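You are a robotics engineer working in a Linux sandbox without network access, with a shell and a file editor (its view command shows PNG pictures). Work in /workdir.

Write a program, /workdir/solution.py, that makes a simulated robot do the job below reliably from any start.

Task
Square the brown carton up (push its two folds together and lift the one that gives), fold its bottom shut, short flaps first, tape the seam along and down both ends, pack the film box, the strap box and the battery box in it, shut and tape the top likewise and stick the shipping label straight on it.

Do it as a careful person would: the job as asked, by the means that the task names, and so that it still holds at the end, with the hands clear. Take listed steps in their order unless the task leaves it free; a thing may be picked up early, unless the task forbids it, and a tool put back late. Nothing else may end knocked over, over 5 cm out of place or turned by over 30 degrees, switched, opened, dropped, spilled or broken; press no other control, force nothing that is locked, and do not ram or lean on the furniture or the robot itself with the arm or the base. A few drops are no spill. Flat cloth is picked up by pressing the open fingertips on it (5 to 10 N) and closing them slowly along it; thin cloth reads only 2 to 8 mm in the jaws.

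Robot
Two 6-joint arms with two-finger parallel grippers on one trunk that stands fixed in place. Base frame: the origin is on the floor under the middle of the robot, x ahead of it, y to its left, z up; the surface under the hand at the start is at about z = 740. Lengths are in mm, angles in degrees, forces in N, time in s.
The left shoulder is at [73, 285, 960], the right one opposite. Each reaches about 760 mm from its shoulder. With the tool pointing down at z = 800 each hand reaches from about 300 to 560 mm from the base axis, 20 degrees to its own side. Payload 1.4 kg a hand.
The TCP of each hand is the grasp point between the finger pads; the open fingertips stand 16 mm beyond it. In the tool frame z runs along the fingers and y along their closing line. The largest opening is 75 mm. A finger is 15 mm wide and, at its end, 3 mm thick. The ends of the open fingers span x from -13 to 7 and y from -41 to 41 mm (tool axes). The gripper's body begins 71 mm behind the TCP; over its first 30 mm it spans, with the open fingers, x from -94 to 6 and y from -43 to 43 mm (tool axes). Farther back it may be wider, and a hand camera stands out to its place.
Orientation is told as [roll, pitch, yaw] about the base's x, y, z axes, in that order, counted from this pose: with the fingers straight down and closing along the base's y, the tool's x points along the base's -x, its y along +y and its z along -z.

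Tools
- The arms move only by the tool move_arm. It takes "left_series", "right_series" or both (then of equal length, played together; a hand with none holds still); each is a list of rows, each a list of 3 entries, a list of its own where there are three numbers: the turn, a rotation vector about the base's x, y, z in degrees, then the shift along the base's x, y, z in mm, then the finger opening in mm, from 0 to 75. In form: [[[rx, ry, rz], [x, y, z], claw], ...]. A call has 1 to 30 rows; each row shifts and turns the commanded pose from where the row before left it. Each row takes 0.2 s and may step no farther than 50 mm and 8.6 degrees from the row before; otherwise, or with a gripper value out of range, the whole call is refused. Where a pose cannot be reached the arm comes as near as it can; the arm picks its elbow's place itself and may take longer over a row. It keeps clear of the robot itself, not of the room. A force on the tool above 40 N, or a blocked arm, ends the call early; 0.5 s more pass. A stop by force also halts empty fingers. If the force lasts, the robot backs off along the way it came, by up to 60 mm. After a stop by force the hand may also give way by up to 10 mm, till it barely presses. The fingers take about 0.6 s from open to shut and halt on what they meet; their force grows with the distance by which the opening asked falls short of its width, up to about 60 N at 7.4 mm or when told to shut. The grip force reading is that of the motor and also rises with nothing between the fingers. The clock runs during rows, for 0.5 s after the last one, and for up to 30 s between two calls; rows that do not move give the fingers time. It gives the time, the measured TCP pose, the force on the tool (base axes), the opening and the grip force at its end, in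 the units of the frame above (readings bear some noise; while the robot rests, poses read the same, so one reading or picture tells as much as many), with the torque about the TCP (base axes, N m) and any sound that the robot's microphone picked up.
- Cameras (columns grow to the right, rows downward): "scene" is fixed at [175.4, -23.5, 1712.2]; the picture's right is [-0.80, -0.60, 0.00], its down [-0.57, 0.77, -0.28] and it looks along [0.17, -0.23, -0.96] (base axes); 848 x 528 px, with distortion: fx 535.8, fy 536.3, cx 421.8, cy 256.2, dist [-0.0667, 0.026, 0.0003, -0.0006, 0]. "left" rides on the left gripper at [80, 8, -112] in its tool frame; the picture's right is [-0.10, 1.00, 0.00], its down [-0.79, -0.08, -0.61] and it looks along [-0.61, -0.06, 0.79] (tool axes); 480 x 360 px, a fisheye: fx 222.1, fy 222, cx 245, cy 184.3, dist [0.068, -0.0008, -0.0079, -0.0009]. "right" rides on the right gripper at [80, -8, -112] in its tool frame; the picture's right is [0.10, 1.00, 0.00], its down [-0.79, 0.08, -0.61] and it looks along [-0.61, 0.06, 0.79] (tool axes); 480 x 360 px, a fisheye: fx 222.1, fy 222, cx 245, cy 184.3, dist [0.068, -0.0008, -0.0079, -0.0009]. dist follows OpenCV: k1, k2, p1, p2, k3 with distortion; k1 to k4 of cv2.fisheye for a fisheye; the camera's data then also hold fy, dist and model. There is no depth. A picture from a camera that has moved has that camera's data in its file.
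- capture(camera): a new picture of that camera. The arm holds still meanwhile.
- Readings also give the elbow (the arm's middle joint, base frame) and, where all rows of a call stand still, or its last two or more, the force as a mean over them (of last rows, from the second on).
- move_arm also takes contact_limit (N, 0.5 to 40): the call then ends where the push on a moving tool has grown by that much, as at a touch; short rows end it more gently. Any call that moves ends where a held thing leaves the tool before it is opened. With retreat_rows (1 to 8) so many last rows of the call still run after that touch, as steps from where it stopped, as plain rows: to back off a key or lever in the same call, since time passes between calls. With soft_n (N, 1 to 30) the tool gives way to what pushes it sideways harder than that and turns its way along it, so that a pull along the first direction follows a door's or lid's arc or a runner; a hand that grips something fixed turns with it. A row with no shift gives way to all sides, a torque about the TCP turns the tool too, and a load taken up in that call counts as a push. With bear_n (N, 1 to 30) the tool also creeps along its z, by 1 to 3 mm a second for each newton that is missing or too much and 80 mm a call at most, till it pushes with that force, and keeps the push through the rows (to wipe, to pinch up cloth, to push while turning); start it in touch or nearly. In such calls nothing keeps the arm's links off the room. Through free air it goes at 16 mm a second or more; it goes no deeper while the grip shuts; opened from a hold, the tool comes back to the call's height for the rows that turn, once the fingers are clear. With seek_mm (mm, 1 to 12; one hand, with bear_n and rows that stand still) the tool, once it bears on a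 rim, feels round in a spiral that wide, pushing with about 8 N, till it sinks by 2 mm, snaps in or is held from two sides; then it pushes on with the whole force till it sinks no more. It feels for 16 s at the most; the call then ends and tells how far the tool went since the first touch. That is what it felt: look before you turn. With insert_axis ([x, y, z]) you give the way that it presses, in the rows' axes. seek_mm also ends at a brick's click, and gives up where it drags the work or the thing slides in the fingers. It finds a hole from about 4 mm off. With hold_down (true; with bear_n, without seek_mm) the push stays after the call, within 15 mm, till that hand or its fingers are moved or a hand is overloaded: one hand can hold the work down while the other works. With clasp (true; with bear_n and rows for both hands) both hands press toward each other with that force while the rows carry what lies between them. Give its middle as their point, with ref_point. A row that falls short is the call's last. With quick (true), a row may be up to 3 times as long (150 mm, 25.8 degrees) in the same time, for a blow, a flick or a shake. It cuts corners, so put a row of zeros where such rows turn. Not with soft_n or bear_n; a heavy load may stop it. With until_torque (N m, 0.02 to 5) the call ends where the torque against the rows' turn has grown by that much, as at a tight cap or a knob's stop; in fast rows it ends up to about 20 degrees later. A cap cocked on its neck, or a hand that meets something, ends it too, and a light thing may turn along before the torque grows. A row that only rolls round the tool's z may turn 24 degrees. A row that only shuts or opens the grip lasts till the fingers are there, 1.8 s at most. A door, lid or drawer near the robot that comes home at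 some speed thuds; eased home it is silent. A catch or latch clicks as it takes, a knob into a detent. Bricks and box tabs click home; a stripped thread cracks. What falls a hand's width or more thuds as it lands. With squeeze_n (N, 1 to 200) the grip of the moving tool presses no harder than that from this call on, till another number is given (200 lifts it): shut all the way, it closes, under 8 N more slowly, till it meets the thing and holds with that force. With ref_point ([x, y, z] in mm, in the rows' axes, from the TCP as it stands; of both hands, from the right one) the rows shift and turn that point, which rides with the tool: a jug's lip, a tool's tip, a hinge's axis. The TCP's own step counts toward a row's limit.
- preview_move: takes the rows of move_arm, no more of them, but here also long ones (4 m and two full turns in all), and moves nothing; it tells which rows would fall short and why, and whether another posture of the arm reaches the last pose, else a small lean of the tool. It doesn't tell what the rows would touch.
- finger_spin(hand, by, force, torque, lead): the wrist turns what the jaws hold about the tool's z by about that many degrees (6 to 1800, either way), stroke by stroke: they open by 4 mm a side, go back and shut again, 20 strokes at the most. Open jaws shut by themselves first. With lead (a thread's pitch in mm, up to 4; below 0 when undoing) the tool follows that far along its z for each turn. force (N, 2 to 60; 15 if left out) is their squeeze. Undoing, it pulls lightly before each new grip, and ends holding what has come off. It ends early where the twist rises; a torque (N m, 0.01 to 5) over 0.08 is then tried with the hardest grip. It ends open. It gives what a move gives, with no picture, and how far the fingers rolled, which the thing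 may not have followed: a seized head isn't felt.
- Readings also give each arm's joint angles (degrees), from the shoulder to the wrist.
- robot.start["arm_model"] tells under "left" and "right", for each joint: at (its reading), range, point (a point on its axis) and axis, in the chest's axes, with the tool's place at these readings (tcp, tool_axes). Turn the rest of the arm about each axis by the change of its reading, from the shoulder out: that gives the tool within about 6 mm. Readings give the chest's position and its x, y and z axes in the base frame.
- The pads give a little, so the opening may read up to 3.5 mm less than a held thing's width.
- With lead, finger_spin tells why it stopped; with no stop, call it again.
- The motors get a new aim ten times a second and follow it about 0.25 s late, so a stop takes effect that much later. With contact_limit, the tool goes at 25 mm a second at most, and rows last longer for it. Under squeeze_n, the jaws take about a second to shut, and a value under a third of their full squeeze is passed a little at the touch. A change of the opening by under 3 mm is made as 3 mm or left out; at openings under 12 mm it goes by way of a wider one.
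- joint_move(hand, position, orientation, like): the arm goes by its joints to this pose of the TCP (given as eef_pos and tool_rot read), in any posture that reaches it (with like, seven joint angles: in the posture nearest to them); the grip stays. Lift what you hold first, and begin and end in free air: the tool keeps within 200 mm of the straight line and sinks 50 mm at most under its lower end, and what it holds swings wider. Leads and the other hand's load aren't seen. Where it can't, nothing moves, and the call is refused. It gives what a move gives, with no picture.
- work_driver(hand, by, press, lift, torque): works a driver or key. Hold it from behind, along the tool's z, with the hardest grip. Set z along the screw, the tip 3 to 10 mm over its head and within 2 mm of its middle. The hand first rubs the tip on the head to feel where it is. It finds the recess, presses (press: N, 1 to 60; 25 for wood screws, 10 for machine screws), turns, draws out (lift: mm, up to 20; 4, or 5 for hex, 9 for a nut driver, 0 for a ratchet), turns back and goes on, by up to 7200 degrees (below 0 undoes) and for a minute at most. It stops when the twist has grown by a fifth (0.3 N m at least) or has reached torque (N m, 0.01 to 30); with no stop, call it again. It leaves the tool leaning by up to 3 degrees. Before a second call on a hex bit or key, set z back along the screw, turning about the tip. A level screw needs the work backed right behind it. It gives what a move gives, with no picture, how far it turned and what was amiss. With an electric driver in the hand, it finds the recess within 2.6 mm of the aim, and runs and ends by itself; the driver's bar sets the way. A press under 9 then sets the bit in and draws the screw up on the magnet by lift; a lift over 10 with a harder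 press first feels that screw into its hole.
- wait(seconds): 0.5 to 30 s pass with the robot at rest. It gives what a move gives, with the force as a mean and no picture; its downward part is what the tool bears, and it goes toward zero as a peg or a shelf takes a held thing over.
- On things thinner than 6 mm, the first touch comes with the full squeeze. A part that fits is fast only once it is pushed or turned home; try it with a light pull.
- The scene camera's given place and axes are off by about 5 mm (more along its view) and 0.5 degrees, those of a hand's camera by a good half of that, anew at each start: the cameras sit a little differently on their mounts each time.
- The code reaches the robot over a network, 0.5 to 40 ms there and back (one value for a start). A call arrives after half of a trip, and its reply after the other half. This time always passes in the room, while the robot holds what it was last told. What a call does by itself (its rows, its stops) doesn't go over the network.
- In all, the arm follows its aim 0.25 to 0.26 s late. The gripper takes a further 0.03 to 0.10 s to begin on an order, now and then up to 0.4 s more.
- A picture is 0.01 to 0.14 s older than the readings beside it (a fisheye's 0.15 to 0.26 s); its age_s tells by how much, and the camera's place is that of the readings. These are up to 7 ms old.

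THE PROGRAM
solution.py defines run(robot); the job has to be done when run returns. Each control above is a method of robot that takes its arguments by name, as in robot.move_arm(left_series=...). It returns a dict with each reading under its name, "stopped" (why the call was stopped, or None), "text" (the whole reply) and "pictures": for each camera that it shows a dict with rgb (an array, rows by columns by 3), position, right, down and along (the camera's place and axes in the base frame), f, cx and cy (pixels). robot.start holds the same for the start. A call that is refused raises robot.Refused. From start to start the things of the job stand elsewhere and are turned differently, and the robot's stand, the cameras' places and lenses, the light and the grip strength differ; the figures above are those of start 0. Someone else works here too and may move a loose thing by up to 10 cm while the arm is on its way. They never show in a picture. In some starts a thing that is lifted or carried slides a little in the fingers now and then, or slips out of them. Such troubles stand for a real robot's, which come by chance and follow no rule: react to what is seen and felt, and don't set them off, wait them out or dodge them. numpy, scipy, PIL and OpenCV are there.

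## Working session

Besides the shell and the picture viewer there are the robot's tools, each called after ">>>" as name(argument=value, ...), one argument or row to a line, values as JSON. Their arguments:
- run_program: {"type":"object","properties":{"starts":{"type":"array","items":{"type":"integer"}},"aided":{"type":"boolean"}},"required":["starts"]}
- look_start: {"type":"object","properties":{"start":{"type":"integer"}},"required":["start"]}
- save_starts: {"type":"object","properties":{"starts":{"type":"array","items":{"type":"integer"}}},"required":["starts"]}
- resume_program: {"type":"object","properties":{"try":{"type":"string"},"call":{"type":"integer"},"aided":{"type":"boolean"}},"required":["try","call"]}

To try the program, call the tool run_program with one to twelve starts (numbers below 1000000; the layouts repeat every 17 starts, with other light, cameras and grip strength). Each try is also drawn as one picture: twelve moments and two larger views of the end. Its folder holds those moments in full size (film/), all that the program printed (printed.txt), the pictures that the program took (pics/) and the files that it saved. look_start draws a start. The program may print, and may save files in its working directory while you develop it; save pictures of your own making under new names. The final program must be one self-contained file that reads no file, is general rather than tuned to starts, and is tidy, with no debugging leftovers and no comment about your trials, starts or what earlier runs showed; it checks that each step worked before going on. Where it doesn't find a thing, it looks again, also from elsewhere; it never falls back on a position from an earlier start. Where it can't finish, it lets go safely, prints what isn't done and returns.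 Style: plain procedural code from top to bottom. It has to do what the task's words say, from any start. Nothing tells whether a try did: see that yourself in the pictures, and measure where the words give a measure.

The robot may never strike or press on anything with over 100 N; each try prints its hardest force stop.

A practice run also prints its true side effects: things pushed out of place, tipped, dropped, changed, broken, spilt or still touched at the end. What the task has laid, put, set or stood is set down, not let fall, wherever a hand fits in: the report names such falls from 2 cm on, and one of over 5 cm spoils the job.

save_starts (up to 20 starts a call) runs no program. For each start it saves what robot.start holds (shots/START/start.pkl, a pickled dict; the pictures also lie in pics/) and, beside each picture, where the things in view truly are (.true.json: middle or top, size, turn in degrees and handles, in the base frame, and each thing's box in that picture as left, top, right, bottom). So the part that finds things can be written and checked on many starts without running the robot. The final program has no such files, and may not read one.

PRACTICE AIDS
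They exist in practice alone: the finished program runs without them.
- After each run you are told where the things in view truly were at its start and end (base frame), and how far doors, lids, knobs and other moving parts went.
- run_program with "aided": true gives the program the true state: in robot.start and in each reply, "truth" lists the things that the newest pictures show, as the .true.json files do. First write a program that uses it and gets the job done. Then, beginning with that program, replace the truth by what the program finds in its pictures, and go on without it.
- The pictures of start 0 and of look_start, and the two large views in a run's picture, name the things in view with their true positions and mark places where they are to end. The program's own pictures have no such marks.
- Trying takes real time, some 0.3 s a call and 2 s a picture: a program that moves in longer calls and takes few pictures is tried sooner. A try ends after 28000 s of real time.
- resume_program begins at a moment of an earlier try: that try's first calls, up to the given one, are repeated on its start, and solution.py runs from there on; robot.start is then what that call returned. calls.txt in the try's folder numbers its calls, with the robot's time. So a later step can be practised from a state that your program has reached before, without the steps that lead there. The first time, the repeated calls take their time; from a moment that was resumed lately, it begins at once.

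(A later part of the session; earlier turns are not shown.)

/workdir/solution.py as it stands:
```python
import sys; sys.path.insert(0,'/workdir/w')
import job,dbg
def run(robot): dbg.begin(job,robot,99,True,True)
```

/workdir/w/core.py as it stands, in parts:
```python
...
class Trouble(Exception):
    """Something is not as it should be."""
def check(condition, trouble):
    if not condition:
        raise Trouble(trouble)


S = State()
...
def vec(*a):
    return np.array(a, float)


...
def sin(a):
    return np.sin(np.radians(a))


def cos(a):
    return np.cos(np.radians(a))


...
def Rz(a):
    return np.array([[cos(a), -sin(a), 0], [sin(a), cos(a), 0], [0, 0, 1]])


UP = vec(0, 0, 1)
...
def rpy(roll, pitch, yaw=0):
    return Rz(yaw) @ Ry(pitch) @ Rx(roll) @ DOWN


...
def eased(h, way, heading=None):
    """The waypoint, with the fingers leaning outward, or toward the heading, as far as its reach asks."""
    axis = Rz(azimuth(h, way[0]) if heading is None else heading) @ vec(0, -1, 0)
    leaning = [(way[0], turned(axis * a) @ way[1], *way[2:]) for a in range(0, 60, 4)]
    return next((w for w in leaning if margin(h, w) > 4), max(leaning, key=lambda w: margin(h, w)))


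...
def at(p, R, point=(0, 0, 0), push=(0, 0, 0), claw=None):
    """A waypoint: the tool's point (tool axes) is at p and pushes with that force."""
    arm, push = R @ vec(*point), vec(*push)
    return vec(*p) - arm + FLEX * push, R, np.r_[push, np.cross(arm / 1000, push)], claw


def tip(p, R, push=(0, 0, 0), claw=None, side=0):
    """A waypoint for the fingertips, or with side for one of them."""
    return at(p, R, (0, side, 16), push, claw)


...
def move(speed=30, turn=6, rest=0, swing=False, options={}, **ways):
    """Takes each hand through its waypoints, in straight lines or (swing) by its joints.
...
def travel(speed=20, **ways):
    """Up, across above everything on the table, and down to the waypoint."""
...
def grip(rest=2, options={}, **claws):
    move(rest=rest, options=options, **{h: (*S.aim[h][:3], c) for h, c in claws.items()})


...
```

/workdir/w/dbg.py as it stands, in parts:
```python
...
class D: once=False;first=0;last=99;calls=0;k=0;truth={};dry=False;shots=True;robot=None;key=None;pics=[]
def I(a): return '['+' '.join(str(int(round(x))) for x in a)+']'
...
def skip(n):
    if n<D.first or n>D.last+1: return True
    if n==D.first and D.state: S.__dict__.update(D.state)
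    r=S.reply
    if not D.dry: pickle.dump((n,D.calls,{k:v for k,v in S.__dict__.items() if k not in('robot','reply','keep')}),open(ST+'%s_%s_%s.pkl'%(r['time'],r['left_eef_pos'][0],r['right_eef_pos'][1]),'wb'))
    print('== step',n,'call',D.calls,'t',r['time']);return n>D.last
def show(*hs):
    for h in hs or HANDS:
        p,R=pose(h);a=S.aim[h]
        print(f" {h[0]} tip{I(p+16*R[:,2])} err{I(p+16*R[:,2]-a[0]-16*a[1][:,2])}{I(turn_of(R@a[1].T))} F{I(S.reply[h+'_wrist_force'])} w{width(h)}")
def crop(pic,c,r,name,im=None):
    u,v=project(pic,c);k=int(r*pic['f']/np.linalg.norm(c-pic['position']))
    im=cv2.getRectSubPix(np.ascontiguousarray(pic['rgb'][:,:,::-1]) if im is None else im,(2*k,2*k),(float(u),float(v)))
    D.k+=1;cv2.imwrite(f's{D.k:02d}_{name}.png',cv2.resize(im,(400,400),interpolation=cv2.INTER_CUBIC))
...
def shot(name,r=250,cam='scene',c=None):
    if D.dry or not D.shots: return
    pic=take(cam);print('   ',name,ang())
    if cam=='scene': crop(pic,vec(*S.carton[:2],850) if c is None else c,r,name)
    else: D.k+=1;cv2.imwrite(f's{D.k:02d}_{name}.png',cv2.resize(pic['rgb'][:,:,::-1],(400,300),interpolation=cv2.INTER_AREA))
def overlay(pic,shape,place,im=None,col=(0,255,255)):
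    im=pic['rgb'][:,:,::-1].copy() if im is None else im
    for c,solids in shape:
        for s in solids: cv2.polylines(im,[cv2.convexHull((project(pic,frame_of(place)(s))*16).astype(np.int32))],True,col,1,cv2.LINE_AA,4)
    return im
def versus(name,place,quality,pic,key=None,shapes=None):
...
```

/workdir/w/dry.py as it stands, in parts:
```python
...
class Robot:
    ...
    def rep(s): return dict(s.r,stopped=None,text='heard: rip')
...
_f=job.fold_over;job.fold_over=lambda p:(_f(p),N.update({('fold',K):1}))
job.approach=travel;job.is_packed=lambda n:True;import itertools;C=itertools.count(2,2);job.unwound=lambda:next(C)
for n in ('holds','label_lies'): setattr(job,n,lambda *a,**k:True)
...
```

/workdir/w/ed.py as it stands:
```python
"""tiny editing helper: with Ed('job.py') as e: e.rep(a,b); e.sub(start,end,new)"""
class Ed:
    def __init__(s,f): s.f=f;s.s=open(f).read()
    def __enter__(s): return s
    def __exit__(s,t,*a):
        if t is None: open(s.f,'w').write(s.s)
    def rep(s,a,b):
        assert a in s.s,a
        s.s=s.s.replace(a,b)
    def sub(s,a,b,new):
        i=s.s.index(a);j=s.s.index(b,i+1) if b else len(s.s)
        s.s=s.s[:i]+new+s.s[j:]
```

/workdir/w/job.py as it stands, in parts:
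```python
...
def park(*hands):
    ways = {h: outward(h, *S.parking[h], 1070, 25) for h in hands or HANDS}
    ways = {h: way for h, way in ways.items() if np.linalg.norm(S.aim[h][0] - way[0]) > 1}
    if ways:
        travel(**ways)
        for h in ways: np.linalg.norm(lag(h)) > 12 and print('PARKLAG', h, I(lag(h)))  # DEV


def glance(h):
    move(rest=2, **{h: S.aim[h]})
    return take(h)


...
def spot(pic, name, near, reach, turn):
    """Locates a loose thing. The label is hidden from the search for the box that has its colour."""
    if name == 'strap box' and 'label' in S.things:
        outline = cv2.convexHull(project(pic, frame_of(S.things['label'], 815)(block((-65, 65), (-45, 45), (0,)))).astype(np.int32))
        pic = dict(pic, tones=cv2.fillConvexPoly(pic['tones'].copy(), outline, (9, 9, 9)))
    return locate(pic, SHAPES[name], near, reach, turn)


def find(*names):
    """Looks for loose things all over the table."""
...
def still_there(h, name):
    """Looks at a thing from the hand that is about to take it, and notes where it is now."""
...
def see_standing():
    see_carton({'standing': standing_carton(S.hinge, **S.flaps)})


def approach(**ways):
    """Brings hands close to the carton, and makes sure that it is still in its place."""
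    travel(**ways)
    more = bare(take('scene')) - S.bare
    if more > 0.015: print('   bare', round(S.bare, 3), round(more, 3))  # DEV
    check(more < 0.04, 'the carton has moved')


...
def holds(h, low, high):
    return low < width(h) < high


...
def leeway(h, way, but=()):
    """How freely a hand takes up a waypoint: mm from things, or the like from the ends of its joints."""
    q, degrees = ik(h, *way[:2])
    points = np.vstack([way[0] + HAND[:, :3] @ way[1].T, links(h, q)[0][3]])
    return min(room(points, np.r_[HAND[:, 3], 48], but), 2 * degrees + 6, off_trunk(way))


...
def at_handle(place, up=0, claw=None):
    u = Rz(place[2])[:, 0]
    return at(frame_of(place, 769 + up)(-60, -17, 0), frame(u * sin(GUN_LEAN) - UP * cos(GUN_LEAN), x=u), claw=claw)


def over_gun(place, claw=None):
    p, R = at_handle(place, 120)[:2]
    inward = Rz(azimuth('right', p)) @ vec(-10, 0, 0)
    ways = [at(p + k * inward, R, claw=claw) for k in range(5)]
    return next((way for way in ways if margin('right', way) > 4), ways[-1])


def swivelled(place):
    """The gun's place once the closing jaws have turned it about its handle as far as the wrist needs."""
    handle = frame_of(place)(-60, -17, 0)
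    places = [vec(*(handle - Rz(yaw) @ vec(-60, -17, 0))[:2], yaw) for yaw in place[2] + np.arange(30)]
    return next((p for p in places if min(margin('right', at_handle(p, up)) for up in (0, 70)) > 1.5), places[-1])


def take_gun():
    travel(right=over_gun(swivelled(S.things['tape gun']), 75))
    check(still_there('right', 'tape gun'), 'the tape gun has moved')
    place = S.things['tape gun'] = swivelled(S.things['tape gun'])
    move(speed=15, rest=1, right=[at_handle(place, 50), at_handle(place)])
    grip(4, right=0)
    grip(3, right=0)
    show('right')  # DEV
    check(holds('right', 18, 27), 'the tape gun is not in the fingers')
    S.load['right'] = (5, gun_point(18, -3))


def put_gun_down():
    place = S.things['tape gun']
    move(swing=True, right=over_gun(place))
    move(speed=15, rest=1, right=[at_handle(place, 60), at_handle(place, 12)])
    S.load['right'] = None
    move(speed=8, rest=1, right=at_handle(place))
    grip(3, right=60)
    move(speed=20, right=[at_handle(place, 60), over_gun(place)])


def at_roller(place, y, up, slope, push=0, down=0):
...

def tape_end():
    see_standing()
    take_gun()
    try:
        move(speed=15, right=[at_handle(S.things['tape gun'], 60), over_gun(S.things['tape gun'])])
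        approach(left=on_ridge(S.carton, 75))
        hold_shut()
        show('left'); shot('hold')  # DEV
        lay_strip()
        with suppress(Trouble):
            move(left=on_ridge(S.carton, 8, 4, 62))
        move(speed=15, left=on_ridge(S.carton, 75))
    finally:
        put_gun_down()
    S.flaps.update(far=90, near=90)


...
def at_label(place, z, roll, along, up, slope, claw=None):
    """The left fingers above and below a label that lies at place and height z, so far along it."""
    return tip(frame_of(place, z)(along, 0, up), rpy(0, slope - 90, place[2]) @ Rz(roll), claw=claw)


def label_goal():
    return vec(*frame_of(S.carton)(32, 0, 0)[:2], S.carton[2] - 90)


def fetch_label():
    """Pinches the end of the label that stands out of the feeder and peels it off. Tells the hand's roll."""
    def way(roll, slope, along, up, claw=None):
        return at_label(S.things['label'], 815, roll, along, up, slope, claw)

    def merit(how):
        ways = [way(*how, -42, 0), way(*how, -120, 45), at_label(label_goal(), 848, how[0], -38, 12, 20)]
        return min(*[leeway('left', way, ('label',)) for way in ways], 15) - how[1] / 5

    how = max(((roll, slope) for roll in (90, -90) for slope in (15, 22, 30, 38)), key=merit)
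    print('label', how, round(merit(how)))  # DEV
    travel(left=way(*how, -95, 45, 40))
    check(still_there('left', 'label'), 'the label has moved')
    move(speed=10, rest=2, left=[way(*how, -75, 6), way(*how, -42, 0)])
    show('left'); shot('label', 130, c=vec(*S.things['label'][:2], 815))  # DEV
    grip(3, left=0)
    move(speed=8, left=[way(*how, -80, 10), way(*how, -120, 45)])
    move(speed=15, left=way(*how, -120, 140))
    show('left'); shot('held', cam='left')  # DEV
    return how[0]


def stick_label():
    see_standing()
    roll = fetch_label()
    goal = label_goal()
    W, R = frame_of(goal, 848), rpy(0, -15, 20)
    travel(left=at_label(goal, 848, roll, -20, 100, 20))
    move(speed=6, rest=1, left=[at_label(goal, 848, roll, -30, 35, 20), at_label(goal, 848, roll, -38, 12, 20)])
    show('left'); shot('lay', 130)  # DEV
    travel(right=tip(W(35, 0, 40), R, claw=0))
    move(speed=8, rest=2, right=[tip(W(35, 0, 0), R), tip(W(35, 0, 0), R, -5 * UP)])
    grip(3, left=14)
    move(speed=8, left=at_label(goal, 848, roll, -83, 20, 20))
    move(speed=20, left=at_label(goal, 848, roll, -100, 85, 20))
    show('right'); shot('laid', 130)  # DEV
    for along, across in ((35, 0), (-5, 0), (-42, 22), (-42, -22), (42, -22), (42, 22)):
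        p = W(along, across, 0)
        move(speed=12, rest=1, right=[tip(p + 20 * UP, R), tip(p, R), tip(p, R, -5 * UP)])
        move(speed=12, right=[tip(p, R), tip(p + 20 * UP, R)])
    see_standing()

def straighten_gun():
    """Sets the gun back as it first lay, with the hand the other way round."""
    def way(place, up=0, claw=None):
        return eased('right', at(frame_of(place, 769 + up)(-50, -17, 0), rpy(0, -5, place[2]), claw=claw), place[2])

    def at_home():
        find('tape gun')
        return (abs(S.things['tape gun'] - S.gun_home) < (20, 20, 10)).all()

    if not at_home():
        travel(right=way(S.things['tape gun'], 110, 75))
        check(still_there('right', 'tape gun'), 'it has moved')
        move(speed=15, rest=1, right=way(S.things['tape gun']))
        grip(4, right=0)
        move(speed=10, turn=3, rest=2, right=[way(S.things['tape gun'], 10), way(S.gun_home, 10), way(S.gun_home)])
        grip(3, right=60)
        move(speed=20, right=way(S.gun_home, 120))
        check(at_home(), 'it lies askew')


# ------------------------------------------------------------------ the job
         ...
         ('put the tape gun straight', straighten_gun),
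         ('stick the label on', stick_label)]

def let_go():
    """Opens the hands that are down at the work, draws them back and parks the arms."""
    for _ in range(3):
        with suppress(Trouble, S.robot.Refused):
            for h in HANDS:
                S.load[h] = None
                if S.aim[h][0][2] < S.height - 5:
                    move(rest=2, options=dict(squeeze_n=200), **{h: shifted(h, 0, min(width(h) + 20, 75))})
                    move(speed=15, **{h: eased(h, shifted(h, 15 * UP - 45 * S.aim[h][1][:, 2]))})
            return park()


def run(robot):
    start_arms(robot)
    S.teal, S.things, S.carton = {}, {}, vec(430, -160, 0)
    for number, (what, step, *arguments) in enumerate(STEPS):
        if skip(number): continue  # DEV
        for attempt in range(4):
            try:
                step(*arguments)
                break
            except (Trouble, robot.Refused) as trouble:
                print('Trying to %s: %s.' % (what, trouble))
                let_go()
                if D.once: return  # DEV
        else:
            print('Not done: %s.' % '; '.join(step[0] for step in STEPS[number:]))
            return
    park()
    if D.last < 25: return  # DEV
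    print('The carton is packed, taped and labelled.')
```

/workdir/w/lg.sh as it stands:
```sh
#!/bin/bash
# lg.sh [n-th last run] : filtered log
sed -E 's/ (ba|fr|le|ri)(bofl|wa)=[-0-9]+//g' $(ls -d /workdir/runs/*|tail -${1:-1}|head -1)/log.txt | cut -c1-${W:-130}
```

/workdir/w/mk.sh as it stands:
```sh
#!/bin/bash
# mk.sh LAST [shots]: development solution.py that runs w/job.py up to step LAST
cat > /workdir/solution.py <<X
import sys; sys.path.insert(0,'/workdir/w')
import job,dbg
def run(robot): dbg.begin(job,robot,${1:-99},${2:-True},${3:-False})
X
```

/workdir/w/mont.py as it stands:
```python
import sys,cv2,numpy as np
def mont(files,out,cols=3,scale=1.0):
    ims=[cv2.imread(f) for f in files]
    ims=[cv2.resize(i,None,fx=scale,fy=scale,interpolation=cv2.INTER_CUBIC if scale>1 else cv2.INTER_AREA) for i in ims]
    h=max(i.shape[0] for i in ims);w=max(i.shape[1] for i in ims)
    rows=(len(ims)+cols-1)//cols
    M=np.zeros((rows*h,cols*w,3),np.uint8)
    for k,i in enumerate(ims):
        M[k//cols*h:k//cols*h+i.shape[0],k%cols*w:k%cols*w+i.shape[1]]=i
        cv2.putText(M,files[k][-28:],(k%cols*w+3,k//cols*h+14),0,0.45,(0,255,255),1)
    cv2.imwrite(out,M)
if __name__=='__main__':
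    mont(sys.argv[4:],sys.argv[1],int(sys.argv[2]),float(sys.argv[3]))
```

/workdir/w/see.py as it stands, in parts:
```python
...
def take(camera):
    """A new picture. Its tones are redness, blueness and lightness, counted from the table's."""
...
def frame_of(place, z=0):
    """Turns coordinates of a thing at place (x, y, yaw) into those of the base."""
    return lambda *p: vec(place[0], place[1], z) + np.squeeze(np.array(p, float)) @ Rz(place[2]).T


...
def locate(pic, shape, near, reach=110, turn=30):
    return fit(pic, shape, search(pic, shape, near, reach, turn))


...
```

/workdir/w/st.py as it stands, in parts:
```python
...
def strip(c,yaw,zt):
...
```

View /workdir/w/a.png

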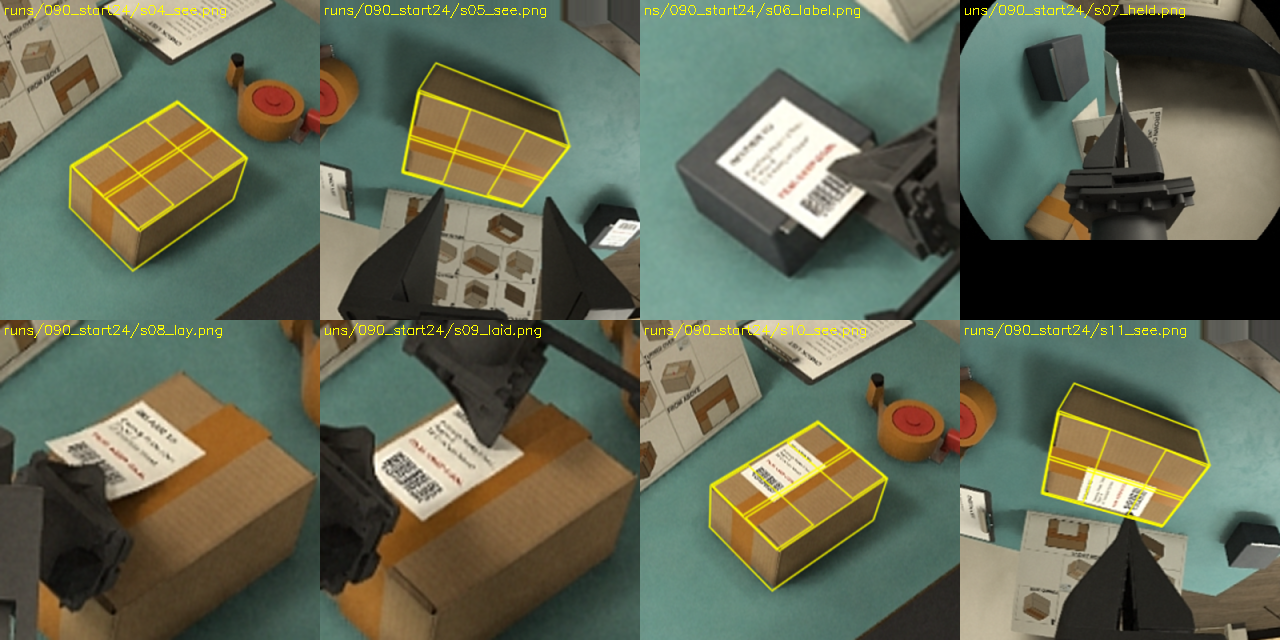

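```bash
cd /workdir/w; cp job.py job_v2.py; python3 - <<'E'
from ed import *
with Ed('job.py') as e:
    e.sub("def fetch_label():","def straighten_gun():",'''def fetch_label():
    """Pinches the end of the label that stands out of the feeder and peels it off."""
    def way(roll, slope, along, up, claw=None):
        return at_label(S.things['label'], 815, roll, along, up, slope, claw)

    def merit(how):
        ways = [way(*how, -42, 0), way(*how, -120, 45), at_label(label_goal(), 848, how[0], -38, 12, 20)]
        return min(*[leeway('left', way, ('label',)) for way in ways], 15) - how[1] / 5

    find('label')
    how = max(((roll, slope) for roll in (90, -90) for slope in (15, 22, 30, 38)), key=merit)
    print('label', how, round(merit(how)))  # DEV
    travel(left=way(*how, -95, 45, 40))
    check(still_there('left', 'label'), 'the label has moved')
    move(speed=10, rest=2, left=[way(*how, -75, 6), way(*how, -42, 0)])
    show('left'); shot('label', 130, c=vec(*S.things['label'][:2], 815))  # DEV
    grip(3, left=0)
    move(speed=8, left=[way(*how, -80, 10), way(*how, -120, 45)])
    move(speed=15, left=way(*how, -120, 140))
    show('left')  # DEV
    park()
    check(spot(take('scene'), 'label', S.things['label'], 12, 6)[1] < 0.5, 'it is still on the feeder')
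    S.label_roll = how[0]


def see_label(near, rise, slope):
    """Looks along the label from the right hand. Its left end is so high above the carton."""
    travel(right=eased('right', at(frame_of(S.carton)(32, -70, 1010), rpy(0, 0, S.carton[2] + 90), claw=75)))
    sheet = np.array([(x * cos(slope), y, 846 + rise - (x + 57) * sin(slope)) for x in (-57, 57) for y in (-38, 38)])
    pic = glance('right')
    place, quality = locate(pic, [('white', [sheet])], near, 40, 24)
    versus('label', place, quality, pic); print('   goal', I(near)); crop(pic, vec(*near[:2], 850), 130, 'lab', overlay(pic, [('white', [sheet])], place))  # DEV
    check(quality > 0.3, 'the label is not to be seen')
    return place


def lay_label():
    """Lowers the label on the carton, pins its free end with the right hand and draws the left one off."""
    def way(along, up):
        return at_label(aim, 848, S.label_roll, along, up, 20)

    see_standing()
    aim = goal = label_goal()
    approach(left=way(-38, 65))
    seen = see_label(goal, 74, 20)
    aim = vec(*frame_of(goal)(0, ((goal - seen) @ Rz(goal[2]))[1], 0)[:2], 2 * goal[2] - seen[2])
    move(speed=6, rest=1, left=[way(-32, 35), way(-38, 12)])
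    pin, R = frame_of(goal, 848)(35, 0, 0), rpy(0, -15, 20)
    travel(right=tip(pin + 40 * UP, R, claw=0))
    move(speed=8, rest=2, right=[tip(pin, R), tip(pin, R, -5 * UP)])
    S.label_roll, off = None, [way(-83, 20), way(-100, 85)]
    grip(3, left=14)
    move(speed=8, left=off[0])
    move(speed=20, left=off[1])
    show('right'); shot('laid', 130)  # DEV
    move(speed=12, right=[tip(pin, R), tip(pin + 40 * UP, R)])


def press_label():
    see_standing()
    place, R = see_label(label_goal(), 0, 0), rpy(0, -15, 20)
    travel(right=tip(frame_of(place, 890)(0, 0, 0), R, claw=0))
    for along, across in ((0, 0), (-42, 22), (-42, -22), (42, -22), (42, 22)):
        p = frame_of(place, 848)(along, across, 0)
        move(speed=12, rest=1, right=[tip(p + 20 * UP, R), tip(p, R), tip(p, R, -5 * UP)])
        move(speed=12, right=[tip(p, R), tip(p + 20 * UP, R)])
    check((abs(see_label(place, 0, 0) - label_goal()) < (15, 40, 8)).all(), 'it lies askew')


''')
    e.rep("""         ('stick the label on', stick_label)]""","""         ('take the label', fetch_label),
         ('lay it on the carton', lay_label),
         ('press it down straight', press_label)]""")
    e.rep("""                if S.aim[h][0][2] < S.height - 5:
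                    move(rest=2,""","""                if S.aim[h][0][2] < S.height - 5 and not (h == 'left' and S.label_roll):
                    move(rest=2,""")
    e.rep("S.teal, S.things, S.carton = {}, {}, vec(430, -160, 0)","S.teal, S.things, S.carton = {}, {}, vec(430, -160, 0)\n    S.label_roll, S.gun_astray = None, False")
    e.rep("if D.last < 25: return","if D.last < 27: return")
    e.rep("""def take_gun():
    travel(right=over_gun(swivelled(S.things['tape gun']), 75))
    check(still_there('right', 'tape gun'), 'the tape gun has moved')
""","""def take_gun():
    before = S.things['tape gun']
    travel(right=over_gun(swivelled(before), 75))
    if not still_there('right', 'tape gun'):
        S.gun_home = S.gun_home + S.things['tape gun'] - before
        raise Trouble('the tape gun has been moved')
""")
    e.rep("""    place = S.things['tape gun']
    move(swing=True, right=over_gun(place))
""","""    place, S.gun_astray = S.things['tape gun'], True
    check(holds('right', 18, 27), 'the tape gun has slipped out')
    move(swing=True, right=over_gun(place))
""")
    e.rep("""    move(speed=20, right=[at_handle(place, 60), over_gun(place)])
""","""    move(speed=20, right=[at_handle(place, 60), over_gun(place)])
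    S.gun_astray = False
""")
    e.rep("""def tape_end():
    see_standing()
""","""def tape_end():
    if S.gun_astray:
        straighten_gun()
    see_standing()
""")
    e.rep("""        check(at_home(), 'it lies askew')
""","""        check(at_home(), 'it lies askew')
    S.gun_astray = False
""")
with Ed('dbg.py') as e:
    e.rep("if n==D.first and D.state: S.__dict__.update(D.state)","if n==D.first and D.state: S.__dict__.update(D.state)")
with Ed('dry.py') as e:
    e.rep("job.approach=travel;","job.see_label=lambda near,*a:(travel(right=eased('right', at(frame_of(S.carton)(32, -70, 1010), rpy(0, 0, S.carton[2] + 90), claw=75))),near)[1];job.take=lambda c:0;job.spot=lambda *a:(0,0)\njob.approach=travel;")
E
cat > build.py <<'E'
"""core + see + job -> /workdir/final.py (self-contained)"""
import re,sys
out=[]
for f in ('core.py','see.py','job.py'):
    out.append('\n'.join(l for l in open('/workdir/w/'+f).read().split('\n') if '# DEV' not in l).strip('\n'))
s='\n\n\n'.join(out)+'\n'
open(sys.argv[1] if sys.argv[1:] else '/workdir/w/final.py','w').write(s)
print(len(s.split('\n')),'lines; longest',max(map(len,s.split('\n'))))
E
python3 build.py; python3 -m pyflakes final.py 2>&1 | head; python3 -c "import final"; N=9 python3 dry.py 7 | cut -c1-250
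```

```text
1499 lines; longest 149
python3.13: No module named pyflakes
7 squaring place [ 445. -120.   -5.] work place [ 430. -180.    0.] soft 7.5 108 128 soft 7.5 108 128 soft 7.7 108 130 soft 7.7 108 130 label (90, 15) 10 
     26 left [462. -65. 938.] [  30.   30.  110.  -14.   36. -120.]
```

>>> resume_program(
  try="090_start24",
  call=583,
  aided=true,
)

```text
start 24: the program ran to its end; ended at 1374 s after 69 calls; force stops 0; side effects: none; picture: runs/091_start24/film.png
truly, at the start (base frame, mm): brown carton middle [391.0, -138.0, 742.0], turned -86.0 degrees; film box middle [529.0, 60.0, 759.0], turned 175.0 degrees; brown carton inside top [346.0, -141.0, 818.0], turned -86.0 degrees; strap box middle [367.0, 78.0, 760.0], turned 55.0 degrees; battery box middle [363.0, 308.0, 755.0], turned 100.0 degrees; shipping label middle [500.0, 229.0, 815.0], turned -72.0 degrees; brown carton front bottom flap middle [302.0, -144.0, 742.0], turned to 0.0 degrees (shut 90.0, open 0.0); brown carton left wall middle [388.0, -103.0, 748.0], turned to 2.0 degrees (shut 90.0, open 0.0); brown carton left bottom flap middle [304.0, -109.0, 748.0], turned to 0.0 degrees (shut 90.0, open 0.0); brown carton back wall middle [401.0, -288.0, 751.0], turned to 178.0 degrees (shut 90.0, open 0.0); brown carton back bottom flap middle [313.0, -294.0, 751.0], turned to 0.0 degrees (shut 90.0, open 0.0); brown carton left top flap middle [473.0, -97.0, 748.0], turned to 0.0 degrees (shut 90.0, open 0.0); brown carton front top flap middle [480.0, -132.0, 742.0], turned to 0.0 degrees (shut 90.0, open 0.0); brown carton back top flap middle [490.0, -281.0, 751.0], turned to 0.0 degrees (shut 90.0, open 0.0); red tape gun middle [414.0,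 -516.0, 769.0], turned 10.0 degrees; carton leaflet middle [739.0, -114.0, 873.0], turned -79.0 degrees
truly, at the end (base frame, mm): brown carton middle [498.0, -183.0, 792.0], turned -88.0 degrees; shipping label middle [451.0, -187.0, 845.0], turned -176.0 degrees
truly, parts that move: brown carton front bottom flap turns from 90 (shut) to 0 (open) degrees: 0 at the start, 0 to 0 on the way, 0 at the end; brown carton left wall turns from 90 (shut) to 0 (open) degrees: 2 at the start, 2 to 88.9 on the way, 88.9 at the end; brown carton left bottom flap turns from 90 (shut) to 0 (open) degrees: 0 at the start, 0 to 0 on the way, 0 at the end; brown carton back wall turns from 90 (shut) to 0 (open) degrees: 178 at the start, 91.1 to 178 on the way, 91.1 at the end; brown carton back bottom flap turns from 90 (shut) to 0 (open) degrees: 0 at the start, 0 to 90 on the way, 90 at the end; brown carton left top flap turns from 90 (shut) to 0 (open) degrees: 0 at the start, 0 to 90 on the way, 90 at the end; brown carton front top flap turns from 90 (shut) to 0 (open) degrees: 0 at the start, 0 to 90.3 on the way, 90.3 at the end; brown carton back top flap turns from 90 (shut) to 0 (open) degrees: 0 at the start, 0 to 89.8 on the way, 89.7 at the end
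```

```bash
cd /workdir/w; W=160 ./lg.sh; python3 mont.py a.png 4 0.8 $(ls $(ls -d ../runs/*|tail -1)/s*lab.png)
```

```text
== step 25 call 583 t 1224.6
  see label scene [503 229 18] q0.78  true [500 229 815] -72.0
label (90, 15) 12
  see label left [505 228 18] q0.85  true [500 229 815] -72.0
 l tip[467 212 815] err[2 -3 0][0 0 0] F[-3 0 5] w39.8
    label  batofl=90 frtofl=90 letofl=90 [498 -184 792] -88.0 90
 l tip[392 191 957] err[1 -1 2][-1 -1 0] F[1 2 -3] w0.2
== step 26 call 596 t 1250.6
  see carton scene [423 -188 2] q0.68 standing  [498 -184 792] -88.0 90
  see carton right [419 -192 2] q0.70 standing  batofl=90 frtofl=90 letofl=90 ritofl=95 [498 -184 792] -88.0 90
  see label right [455 -188 -90] q0.74  true [453 -181 889] -178.0
   goal [451 -191 -88]
 r tip[447 -226 845] err[-5 0 -2][0 2 0] F[2 1 8] w0.0
    laid  batofl=90 frtofl=90 letofl=90 ritofl=95 [498 -183 792] -88.0 90
== step 27 call 618 t 1296.5
  see carton scene [423 -188 2] q0.59 standing  [498 -183 792] -88.0 90
  see carton right [423 -188 2] q0.59 standing  batofl=90 frtofl=90 letofl=90 ritofl=95 [498 -183 792] -88.0 90
  see carton left [423 -188 2] q0.59 standing  batofl=90 letofl=90 [498 -183 792] -88.0 90
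  see label right [453 -187 -85] q0.93  true [451 -187 845] -176.0
   goal [455 -187 -88]
  see label right [453 -187 -85] q0.93  true [451 -187 845] -176.0
   goal [453 -187 -85]
The carton is packed, taped and labelled.
END t 1373.9 calls 652
```

View /workdir/w/a.png

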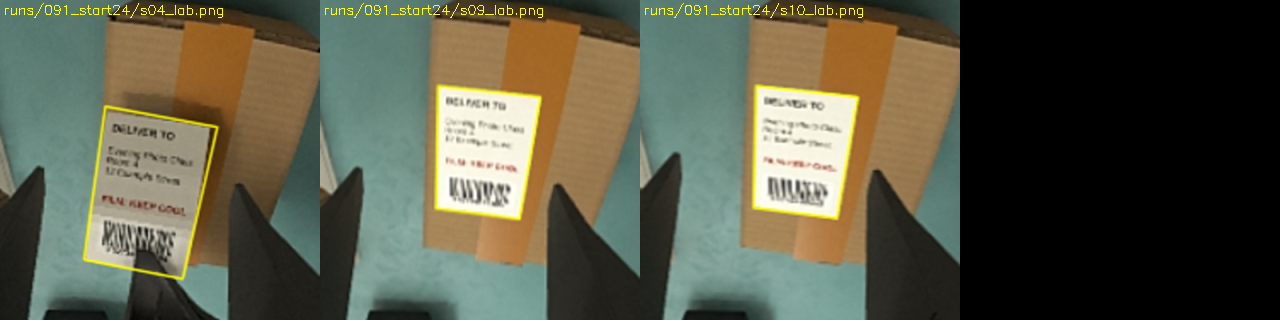

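```bash
cd /workdir/w; python3 - <<'E'
from ed import *
with Ed('job.py') as e:
    e.rep("""    aim = vec(*frame_of(goal)(0, ((goal - seen) @ Rz(goal[2]))[1], 0)[:2], 2 * goal[2] - seen[2])
""","""    if abs(goal[2] - seen[2]) > 3 or abs(goal[0] - seen[0]) > 6:
        aim = goal + (goal - seen) * (1, 0, 0.8)
""")
E
cat > sum.sh <<'E'
#!/bin/bash
# sum.sh N : troubles of the last N runs
for d in $(ls -d /workdir/runs/*|tail -${1:-1}); do echo "$(basename $d): $(awk '/^== step/{s=$3" @"$5} /^(Trying|Not done|STOP|PARKLAG|END|The carton|Traceback| relay|   bare|   rivals)/{print " ["s"] "$0}' $d/log.txt | sed -E 's/Trying to [^:]*: /! /; s/ \(hand on something outside\)//; s/the arm was //' | cut -c1-${W:-110} | uniq -c | sed -E 's/^ *1 //' | head -${N:-16})"; done
E
chmod +x sum.sh; ./mk.sh 99 True False
```

```text
(no output)
```

>>> run_program(
  starts=[34,35,36,37,38],
  aided=true,
)

```text
start 34: the program ran to its end; ended at 796 s after 373 calls; force stops 0; side effects: none; picture: runs/092_start34/film.png
truly, at the start (base frame, mm): brown carton middle [317.0, -256.0, 742.0], turned -65.0 degrees; film box middle [485.0, -88.0, 759.0], turned 177.0 degrees; brown carton inside top [276.0, -274.0, 818.0], turned -65.0 degrees; strap box middle [314.0, -70.0, 760.0], turned 33.0 degrees; battery box middle [304.0, 76.0, 755.0], turned 45.0 degrees; shipping label middle [493.0, 83.0, 815.0], turned -116.0 degrees; brown carton left bottom flap middle [225.0, -259.0, 748.0], turned to 0.0 degrees (shut 90.0, open 0.0); brown carton front bottom flap middle [236.0, -293.0, 742.0], turned to 0.0 degrees (shut 90.0, open 0.0); brown carton left wall middle [302.0, -224.0, 748.0], turned to 2.0 degrees (shut 90.0, open 0.0); brown carton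 back bottom flap middle [298.0, -429.0, 751.0], turned to 0.0 degrees (shut 90.0, open 0.0); brown carton back wall middle [379.0, -392.0, 751.0], turned to 178.0 degrees (shut 90.0, open 0.0); brown carton left top flap middle [380.0, -189.0, 748.0], turned to 0.0 degrees (shut 90.0, open 0.0); brown carton front top flap middle [398.0, -219.0, 742.0], turned to 0.0 degrees (shut 90.0, open 0.0); brown carton back top flap middle [460.0, -355.0, 751.0], turned to 0.0 degrees (shut 90.0, open 0.0); label feeder middle [516.0, 72.0, 777.0], turned -116.0 degrees
truly, at the end (base frame, mm): brown carton middle [390.0, -224.0, 742.0], turned 88.0 degrees; film box middle [567.0, -57.0, 759.0], turned -151.0 degrees; strap box middle [312.0, -63.0, 760.0], turned 27.0 degrees; battery box middle [304.0, 76.0, 755.0], turned 45.0 degrees; shipping label middle [493.0, 83.0, 815.0], turned -116.0 degrees; brown carton left top flap middle [302.0, -330.0, 819.0], turned to 1.1 degrees (shut 90.0, open 0.0)
truly, parts that move: brown carton left bottom flap turns from 90 (shut) to 0 (open) degrees: 0 at the start, 0 to 160.9 on the way, 93.5 at the end; brown carton front bottom flap turns from 90 (shut) to 0 (open) degrees: 0 at the start, 0 to 90.5 on the way, 90.3 at the end; brown carton left wall turns from 90 (shut) to 0 (open) degrees: 2 at the start, 2 to 135 on the way, 87.7 at the end; brown carton back bottom flap turns from 90 (shut) to 0 (open) degrees: 0 at the start, -21.1 to 90.5 on the way, 90.2 at the end; brown carton back wall turns from 90 (shut) to 0 (open) degrees: 178 at the start, 45 to 178 on the way, 92.3 at the end; brown carton left top flap turns from 90 (shut) to 0 (open) degrees: 0 at the start, 0 to 1.4 on the way, 1.1 at the end; brown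 carton front top flap turns from 90 (shut) to 0 (open) degrees: 0 at the start, -0.7 to 4.2 on the way, 1.1 at the end; brown carton back top flap turns from 90 (shut) to 0 (open) degrees: 0 at the start, -0.8 to 6.5 on the way, -0.4 at the end

start 35: the program ran to its end; ended at 708 s after 340 calls; force stops 0; side effects: none; picture: runs/092_start35/film.png
truly, at the start (base frame, mm): brown carton middle [489.0, -273.0, 742.0], turned -110.0 degrees; film box middle [607.0, -103.0, 759.0], turned -176.0 degrees; brown carton inside top [447.0, -258.0, 818.0], turned -110.0 degrees; strap box middle [463.0, -73.0, 760.0], turned 5.0 degrees; battery box middle [518.0, 119.0, 755.0], turned 5.0 degrees; shipping label middle [705.0, 29.0, 815.0], turned -98.0 degrees; brown carton front bottom flap middle [406.0, -243.0, 742.0], turned to 0.0 degrees (shut 90.0, open 0.0); brown carton left bottom flap middle [421.0, -211.0, 748.0], turned to 0.0 degrees (shut 90.0, open 0.0); brown carton back bottom flap middle [355.0, -384.0, 751.0], turned to 0.0 degrees (shut 90.0, open 0.0); brown carton right bottom flap middle [347.0, -418.0, 744.0], turned to -0.0 degrees (shut 90.0, open 0.0); brown carton left wall middle [501.0, -240.0, 748.0], turned to 2.0 degrees (shut 90.0, open 0.0); brown carton back wall middle [439.0, -414.0, 751.0], turned to 178.0 degrees (shut 90.0, open 0.0); brown carton left top flap middle [581.0, -269.0, 748.0], turned to 0.0 degrees (shut 90.0, open 0.0); brown carton front top flap middle [573.0, -303.0, 742.0], turned to 0.0 degrees (shut 90.0, open 0.0); brown carton back top flap middle [522.0, -444.0, 751.0], turned to 0.0 degrees (shut 90.0, open 0.0)
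truly, at the end (base frame, mm): brown carton middle [320.0, -213.0, 866.0], turned -82.0 degrees; film box middle [607.0, -103.0, 759.0], turned -176.0 degrees; brown carton inside top [396.0, -202.0, 911.0], turned -82.0 degrees; strap box middle [460.0, -60.0, 760.0], turned -2.0 degrees; battery box middle [518.0, 119.0, 755.0], turned 5.0 degrees; shipping label middle [705.0, 29.0, 815.0], turned -98.0 degrees
truly, parts that move: brown carton front bottom flap turns from 90 (shut) to 0 (open) degrees: 0 at the start, -0.2 to 90.6 on the way, 53.4 at the end; brown carton left bottom flap turns from 90 (shut) to 0 (open) degrees: 0 at the start, 0 to 167.5 on the way, 100.8 at the end; brown carton back bottom flap turns from 90 (shut) to 0 (open) degrees: 0 at the start, -18.1 to 88 on the way, 51.8 at the end; brown carton right bottom flap turns from 90 (shut) to 0 (open) degrees: -0 at the start, -1 to 167.8 on the way, 101.1 at the end; brown carton left wall turns from 90 (shut) to 0 (open) degrees: 2 at the start, 2 to 135 on the way, 87.9 at the end; brown carton back wall turns from 90 (shut) to 0 (open) degrees: 178 at the start, 45 to 178 on the way, 92.1 at the end; brown carton left top flap turns from 90 (shut) to 0 (open) degrees: 0 at the start, 0 to 0.8 on the way, 0.8 at the end; brown carton front top flap turns from 90 (shut) to 0 (open) degrees: 0 at the start, -1.3 to 2 on the way, 1.1 at the end

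start 36: the program ran to its end; ended at 448 s after 211 calls; force stops 0; side effects: none; picture: runs/092_start36/film.png
truly, at the start (base frame, mm): brown carton middle [450.0, -255.0, 742.0], turned -90.0 degrees; film box middle [575.0, -94.0, 759.0], turned 159.0 degrees; brown carton inside top [405.0, -255.0, 818.0], turned -90.0 degrees; strap box middle [371.0, -16.0, 760.0], turned -1.0 degrees; battery box middle [455.0, 103.0, 755.0], turned -18.0 degrees; shipping label middle [555.0, 50.0, 815.0], turned -90.0 degrees; brown carton left bottom flap middle [365.0, -220.0, 748.0], turned to 0.0 degrees (shut 90.0, open 0.0); brown carton front bottom flap middle [361.0, -255.0, 742.0], turned to 0.0 degrees (shut 90.0, open 0.0); brown carton left wall middle [450.0, -220.0, 748.0], turned to 2.0 degrees (shut 90.0, open 0.0); brown carton back bottom flap middle [361.0, -405.0, 751.0], turned to 0.0 degrees (shut 90.0, open 0.0); brown carton left top flap middle [535.0, -220.0, 748.0], turned to 0.0 degrees (shut 90.0, open 0.0); brown carton back wall middle [450.0, -405.0, 751.0], turned to 178.0 degrees (shut 90.0, open 0.0); brown carton front top flap middle [539.0, -255.0, 742.0], turned to 0.0 degrees (shut 90.0, open 0.0); brown carton back top flap middle [539.0, -405.0, 751.0], turned to 0.0 degrees (shut 90.0, open 0.0); label feeder middle [581.0, 50.0, 777.0], turned -90.0 degrees
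truly, at the end (base frame, mm): brown carton middle [237.0, -207.0, 862.0], turned -94.0 degrees; film box middle [579.0, -88.0, 759.0], turned 163.0 degrees; brown carton inside top [312.0, -212.0, 909.0], turned -94.0 degrees; strap box middle [371.0, -16.0, 760.0], turned -1.0 degrees; battery box middle [455.0, 103.0, 755.0], turned -18.0 degrees; shipping label middle [555.0, 50.0, 815.0], turned -90.0 degrees; brown carton right bottom flap middle [303.0, -322.0, 949.0], turned to 7.5 degrees (shut 90.0, open 0.0); brown carton right wall middle [305.0, -327.0, 864.0], turned to 87.4 degrees (shut 90.0, open 0.0); brown carton front bottom flap middle [234.0, -207.0, 951.0], turned to -0.7 degrees (shut 90.0, open 0.0)
truly, parts that move: brown carton left bottom flap turns from 90 (shut) to 0 (open) degrees: 0 at the start, 0 to 164.4 on the way, 97.3 at the end; brown carton front bottom flap turns from 90 (shut) to 0 (open) degrees: 0 at the start, -1.4 to 0.9 on the way, -0.7 at the end; brown carton left wall turns from 90 (shut) to 0 (open) degrees: 2 at the start, 2 to 135 on the way, 87.4 at the end; brown carton back bottom flap turns from 90 (shut) to 0 (open) degrees: 0 at the start, -11.4 to 9.2 on the way, 1 at the end; brown carton left top flap turns from 90 (shut) to 0 (open) degrees: 0 at the start, -0.3 to 2.8 on the way, -0.3 at the end; brown carton back wall turns from 90 (shut) to 0 (open) degrees: 178 at the start, 45 to 178 on the way, 92.6 at the end; brown carton front top flap turns from 90 (shut) to 0 (open) degrees: 0 at the start, -2.4 to 13.3 on the way, -0.6 at the end; brown carton back top flap turns from 90 (shut) to 0 (open) degrees: 0 at the start, -0.3 to 5.2 on the way, 0.6 at the end

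start 37: the program ran to its end; ended at 1636 s after 773 calls; force stops 0; side effects: none; picture: runs/092_start37/film.png
truly, at the start (base frame, mm): brown carton middle [458.0, -169.0, 742.0], turned -97.0 degrees; film box middle [540.0, 37.0, 759.0], turned -99.0 degrees; brown carton inside top [413.0, -163.0, 818.0], turned -97.0 degrees; strap box middle [375.0, 62.0, 760.0], turned 147.0 degrees; battery box middle [533.0, 206.0, 755.0], turned 91.0 degrees; shipping label middle [653.0, 169.0, 815.0], turned -125.0 degrees; brown carton front bottom flap middle [369.0, -157.0, 742.0], turned to 0.0 degrees (shut 90.0, open 0.0); brown carton left bottom flap middle [378.0, -123.0, 748.0], turned to 0.0 degrees (shut 90.0, open 0.0); brown carton left wall middle [462.0, -134.0, 748.0], turned to 2.0 degrees (shut 90.0, open 0.0); brown carton back bottom flap middle [350.0, -306.0, 751.0], turned to 0.0 degrees (shut 90.0, open 0.0); brown carton back wall middle [439.0, -317.0, 751.0], turned to 178.0 degrees (shut 90.0, open 0.0); brown carton right bottom flap middle [350.0, -341.0, 744.0], turned to -0.0 degrees (shut 90.0, open 0.0); brown carton left top flap middle [546.0, -144.0, 748.0], turned to 0.0 degrees (shut 90.0, open 0.0); brown carton front top flap middle [546.0, -180.0, 742.0], turned to 0.0 degrees (shut 90.0, open 0.0); brown carton back top flap middle [527.0, -328.0, 751.0], turned to 0.0 degrees (shut 90.0, open 0.0); carton leaflet middle [760.0, -244.0, 873.0], turned -94.0 degrees
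truly, at the end (base frame, mm): brown carton middle [514.0, -204.0, 792.0], turned -90.0 degrees; battery box middle [453.0, -207.0, 802.0], turned 2.0 degrees; shipping label middle [653.0, 169.0, 815.0], turned -125.0 degrees
truly, parts that move: brown carton front bottom flap turns from 90 (shut) to 0 (open) degrees: 0 at the start, 0 to 90.4 on the way, 90.2 at the end; brown carton left bottom flap turns from 90 (shut) to 0 (open) degrees: 0 at the start, 0 to 161.1 on the way, 89.7 at the end; brown carton left wall turns from 90 (shut) to 0 (open) degrees: 2 at the start, 2 to 135 on the way, 89 at the end; brown carton back bottom flap turns from 90 (shut) to 0 (open) degrees: 0 at the start, -10.4 to 90.5 on the way, 90 at the end; brown carton back wall turns from 90 (shut) to 0 (open) degrees: 178 at the start, 45 to 178 on the way, 91 at the end; brown carton right bottom flap turns from 90 (shut) to 0 (open) degrees: -0 at the start, -0 to 165.4 on the way, 89.7 at the end; brown carton left top flap turns from 90 (shut) to 0 (open) degrees: 0 at the start, 0 to 134.2 on the way, 90 at the end; brown carton front top flap turns from 90 (shut) to 0 (open) degrees: 0 at the start, -1 to 90.4 on the way, 90.3 at the end

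start 38: the program ran to its end; ended at 439 s after 206 calls; force stops 1, the hardest at 40 N; side effects: none; picture: runs/092_start38/film.png
truly, at the start (base frame, mm): film box middle [505.0, 111.0, 759.0], turned 12.0 degrees; brown carton inside top [385.0, -95.0, 818.0], turned -87.0 degrees; strap box middle [359.0, 144.0, 760.0], turned 35.0 degrees; battery box middle [299.0, 252.0, 755.0], turned -76.0 degrees; shipping label middle [504.0, 303.0, 815.0], turned -73.0 degrees; brown carton left bottom flap middle [343.0, -62.0, 748.0], turned to 0.0 degrees (shut 90.0, open 0.0); brown carton front bottom flap middle [340.0, -97.0, 742.0], turned to 0.0 degrees (shut 90.0, open 0.0); brown carton left wall middle [427.0, -57.0, 748.0], turned to 2.0 degrees (shut 90.0, open 0.0); brown carton back bottom flap middle [349.0, -247.0, 751.0], turned to 0.0 degrees (shut 90.0, open 0.0); brown carton back wall middle [437.0, -242.0, 751.0], turned to 178.0 degrees (shut 90.0, open 0.0); brown carton left top flap middle [512.0, -53.0, 748.0], turned to 0.0 degrees (shut 90.0, open 0.0); brown carton front top flap middle [518.0, -87.0, 742.0], turned to 0.0 degrees (shut 90.0, open 0.0); brown carton back top flap middle [526.0, -237.0, 751.0], turned to 0.0 degrees (shut 90.0, open 0.0); label feeder middle [528.0, 310.0, 777.0], turned -73.0 degrees; red tape gun middle [414.0, -466.0, 769.0], turned 10.0 degrees
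truly, at the end (base frame, mm): brown carton middle [321.0, -203.0, 866.0], turned -79.0 degrees; film box middle [505.0, 111.0, 759.0], turned 12.0 degrees; brown carton inside top [397.0, -188.0, 911.0], turned -79.0 degrees; strap box middle [359.0, 144.0, 760.0], turned 35.0 degrees; battery box middle [299.0, 252.0, 755.0], turned -76.0 degrees; shipping label middle [504.0, 303.0, 815.0], turned -73.0 degrees
truly, parts that move: brown carton left bottom flap turns from 90 (shut) to 0 (open) degrees: 0 at the start, 0 to 162.9 on the way, 96.1 at the end; brown carton front bottom flap turns from 90 (shut) to 0 (open) degrees: 0 at the start, -45.5 to 0.2 on the way, -24 at the end; brown carton left wall turns from 90 (shut) to 0 (open) degrees: 2 at the start, 2 to 135 on the way, 87.9 at the end; brown carton back bottom flap turns from 90 (shut) to 0 (open) degrees: 0 at the start, -10.5 to 73.8 on the way, 41.8 at the end; brown carton back wall turns from 90 (shut) to 0 (open) degrees: 178 at the start, 45 to 178 on the way, 92.1 at the end; brown carton left top flap turns from 90 (shut) to 0 (open) degrees: 0 at the start, 0 to 0 on the way, 0 at the end; brown carton front top flap turns from 90 (shut) to 0 (open) degrees: 0 at the start, -12 to 4.7 on the way, -0.2 at the end; brown carton back top flap turns from 90 (shut) to 0 (open) degrees: 0 at the start, 0 to 6.2 on the way, 0.5 at the end
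```

```bash
cd /workdir/w; ./sum.sh 5
```

```text
092_start34:  [2 @53] STOP row 6 (right hand): blocked
 [6 @138] ! it jams.
 [7 @173] STOP row 2 (left hand): blocked
 [11 @275]    rivals [('lying', np.float64(0.87), np.float64(0.87)), ('standing', np.float64(0.84), np.float64
 [12 @297]    rivals [('lying', np.float64(0.88), np.float64(0.86)), ('upright', np.float64(0.84), np.float64(
 [12 @297]    rivals [('lying', np.float64(0.84), np.float64(0.77)), ('upright', np.float64(0.77), np.float64(
 [12 @297] ! it has fallen back.
 [12 @297]    rivals [('lying', np.float64(0.84), np.float64(0.77)), ('upright', np.float64(0.77), np.float64(
      2  [12 @297] ! it has fallen back.
 [12 @297]    rivals [('lying', np.float64(0.87), np.float64(0.87)), ('upright', np.float64(0.84), np.float64(
 [12 @297] ! it has fallen back.
 [12 @297] Not done: set it upright; pack the first long box; pack the second long box; pack the battery box; 
 [12 @297] END t 796.3 calls 373
092_start35:  [4 @119] ! they do not go down far enough.
 [7 @193] STOP row 2 (left hand): blocked
 [7 @193] STOP row 1 (left hand): blocked
 [7 @193] ! the flaps cannot be held shut.
 [7 @193] STOP row 2 (left hand): blocked
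 [7 @193] STOP row 1 (left hand): blocked
 [7 @193] ! the flaps cannot be held shut.
 [7 @193] STOP row 2 (left hand): blocked
 [7 @193] ! the tape does not stick on the wall.
 [7 @193] STOP row 2 (left hand): blocked
 [7 @193] ! the tape does not stick on the wall.
 [7 @193] Not done: tape one end of the bottom; turn the carton crosswise; turn its other end to the tape gun;
 [7 @193] END t 707.9 calls 340
092_start36:  [2 @53]    rivals [(80, np.float64(0.97), np.float64(0.82)), (90, np.float64(0.97), np.float64(0.81)), (85, n
 [5 @130] ! it is not in the fingers.
      3  [5 @130] ! it jams.
 [5 @130] Not done: fold the far bottom flap; fold the near bottom flap; tape one end of the bottom; turn the 
 [5 @130] END t 447.7 calls 211
092_start37:  [2 @53]    rivals [(100, np.float64(0.93), np.float64(0.78)), (95, np.float64(0.92), np.float64(0.8)), (90, n
 [3 @92] STOP row 2 (right hand): the held thing left the tool
 [3 @92] ! an arm was stopped on its way.
 [3 @92] STOP row 2 (right hand): the held thing left the tool
 [3 @92] ! an arm was stopped on its way.
 [7 @196] STOP row 2 (left hand): blocked
 [10 @262] ! the tape has torn.
 [11 @334]    rivals [('standing', np.float64(0.88), np.float64(0.72)), ('lying', np.float64(0.86), np.float64
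 [12 @356]    rivals [('upright', np.float64(0.89), np.float64(0.69)), ('lying', np.float64(0.86), np.float64(
 [14 @398]  relay film box 24 left 0 (15, 0, -10) [447.  60. 150.]
 [15 @441]  relay battery box 23 left 180 (15, 0, 0) [417.  90. 120.]
 [20 @545] STOP row 2 (left hand): blocked
      4  [23 @612] ! the tape has torn.
 [23 @612] Not done: tape the other end of the top; put the tape gun straight; take the label; lay it on the c
 [23 @612] END t 1635.8 calls 773
092_start38:  [2 @53] STOP row 7 (left hand): the force on the tool passed its limit at 40 N 
 [2 @53] ! an arm was stopped on its way.
 [3 @91] STOP row 2 (right hand): the held thing left the tool
 [3 @91] ! an arm was stopped on its way.
      4  [6 @153] ! it is not in the fingers.
 [6 @153] Not done: fold the near bottom flap; tape one end of the bottom; turn the carton crosswise; turn its
 [6 @153] END t 438.7 calls 206
```

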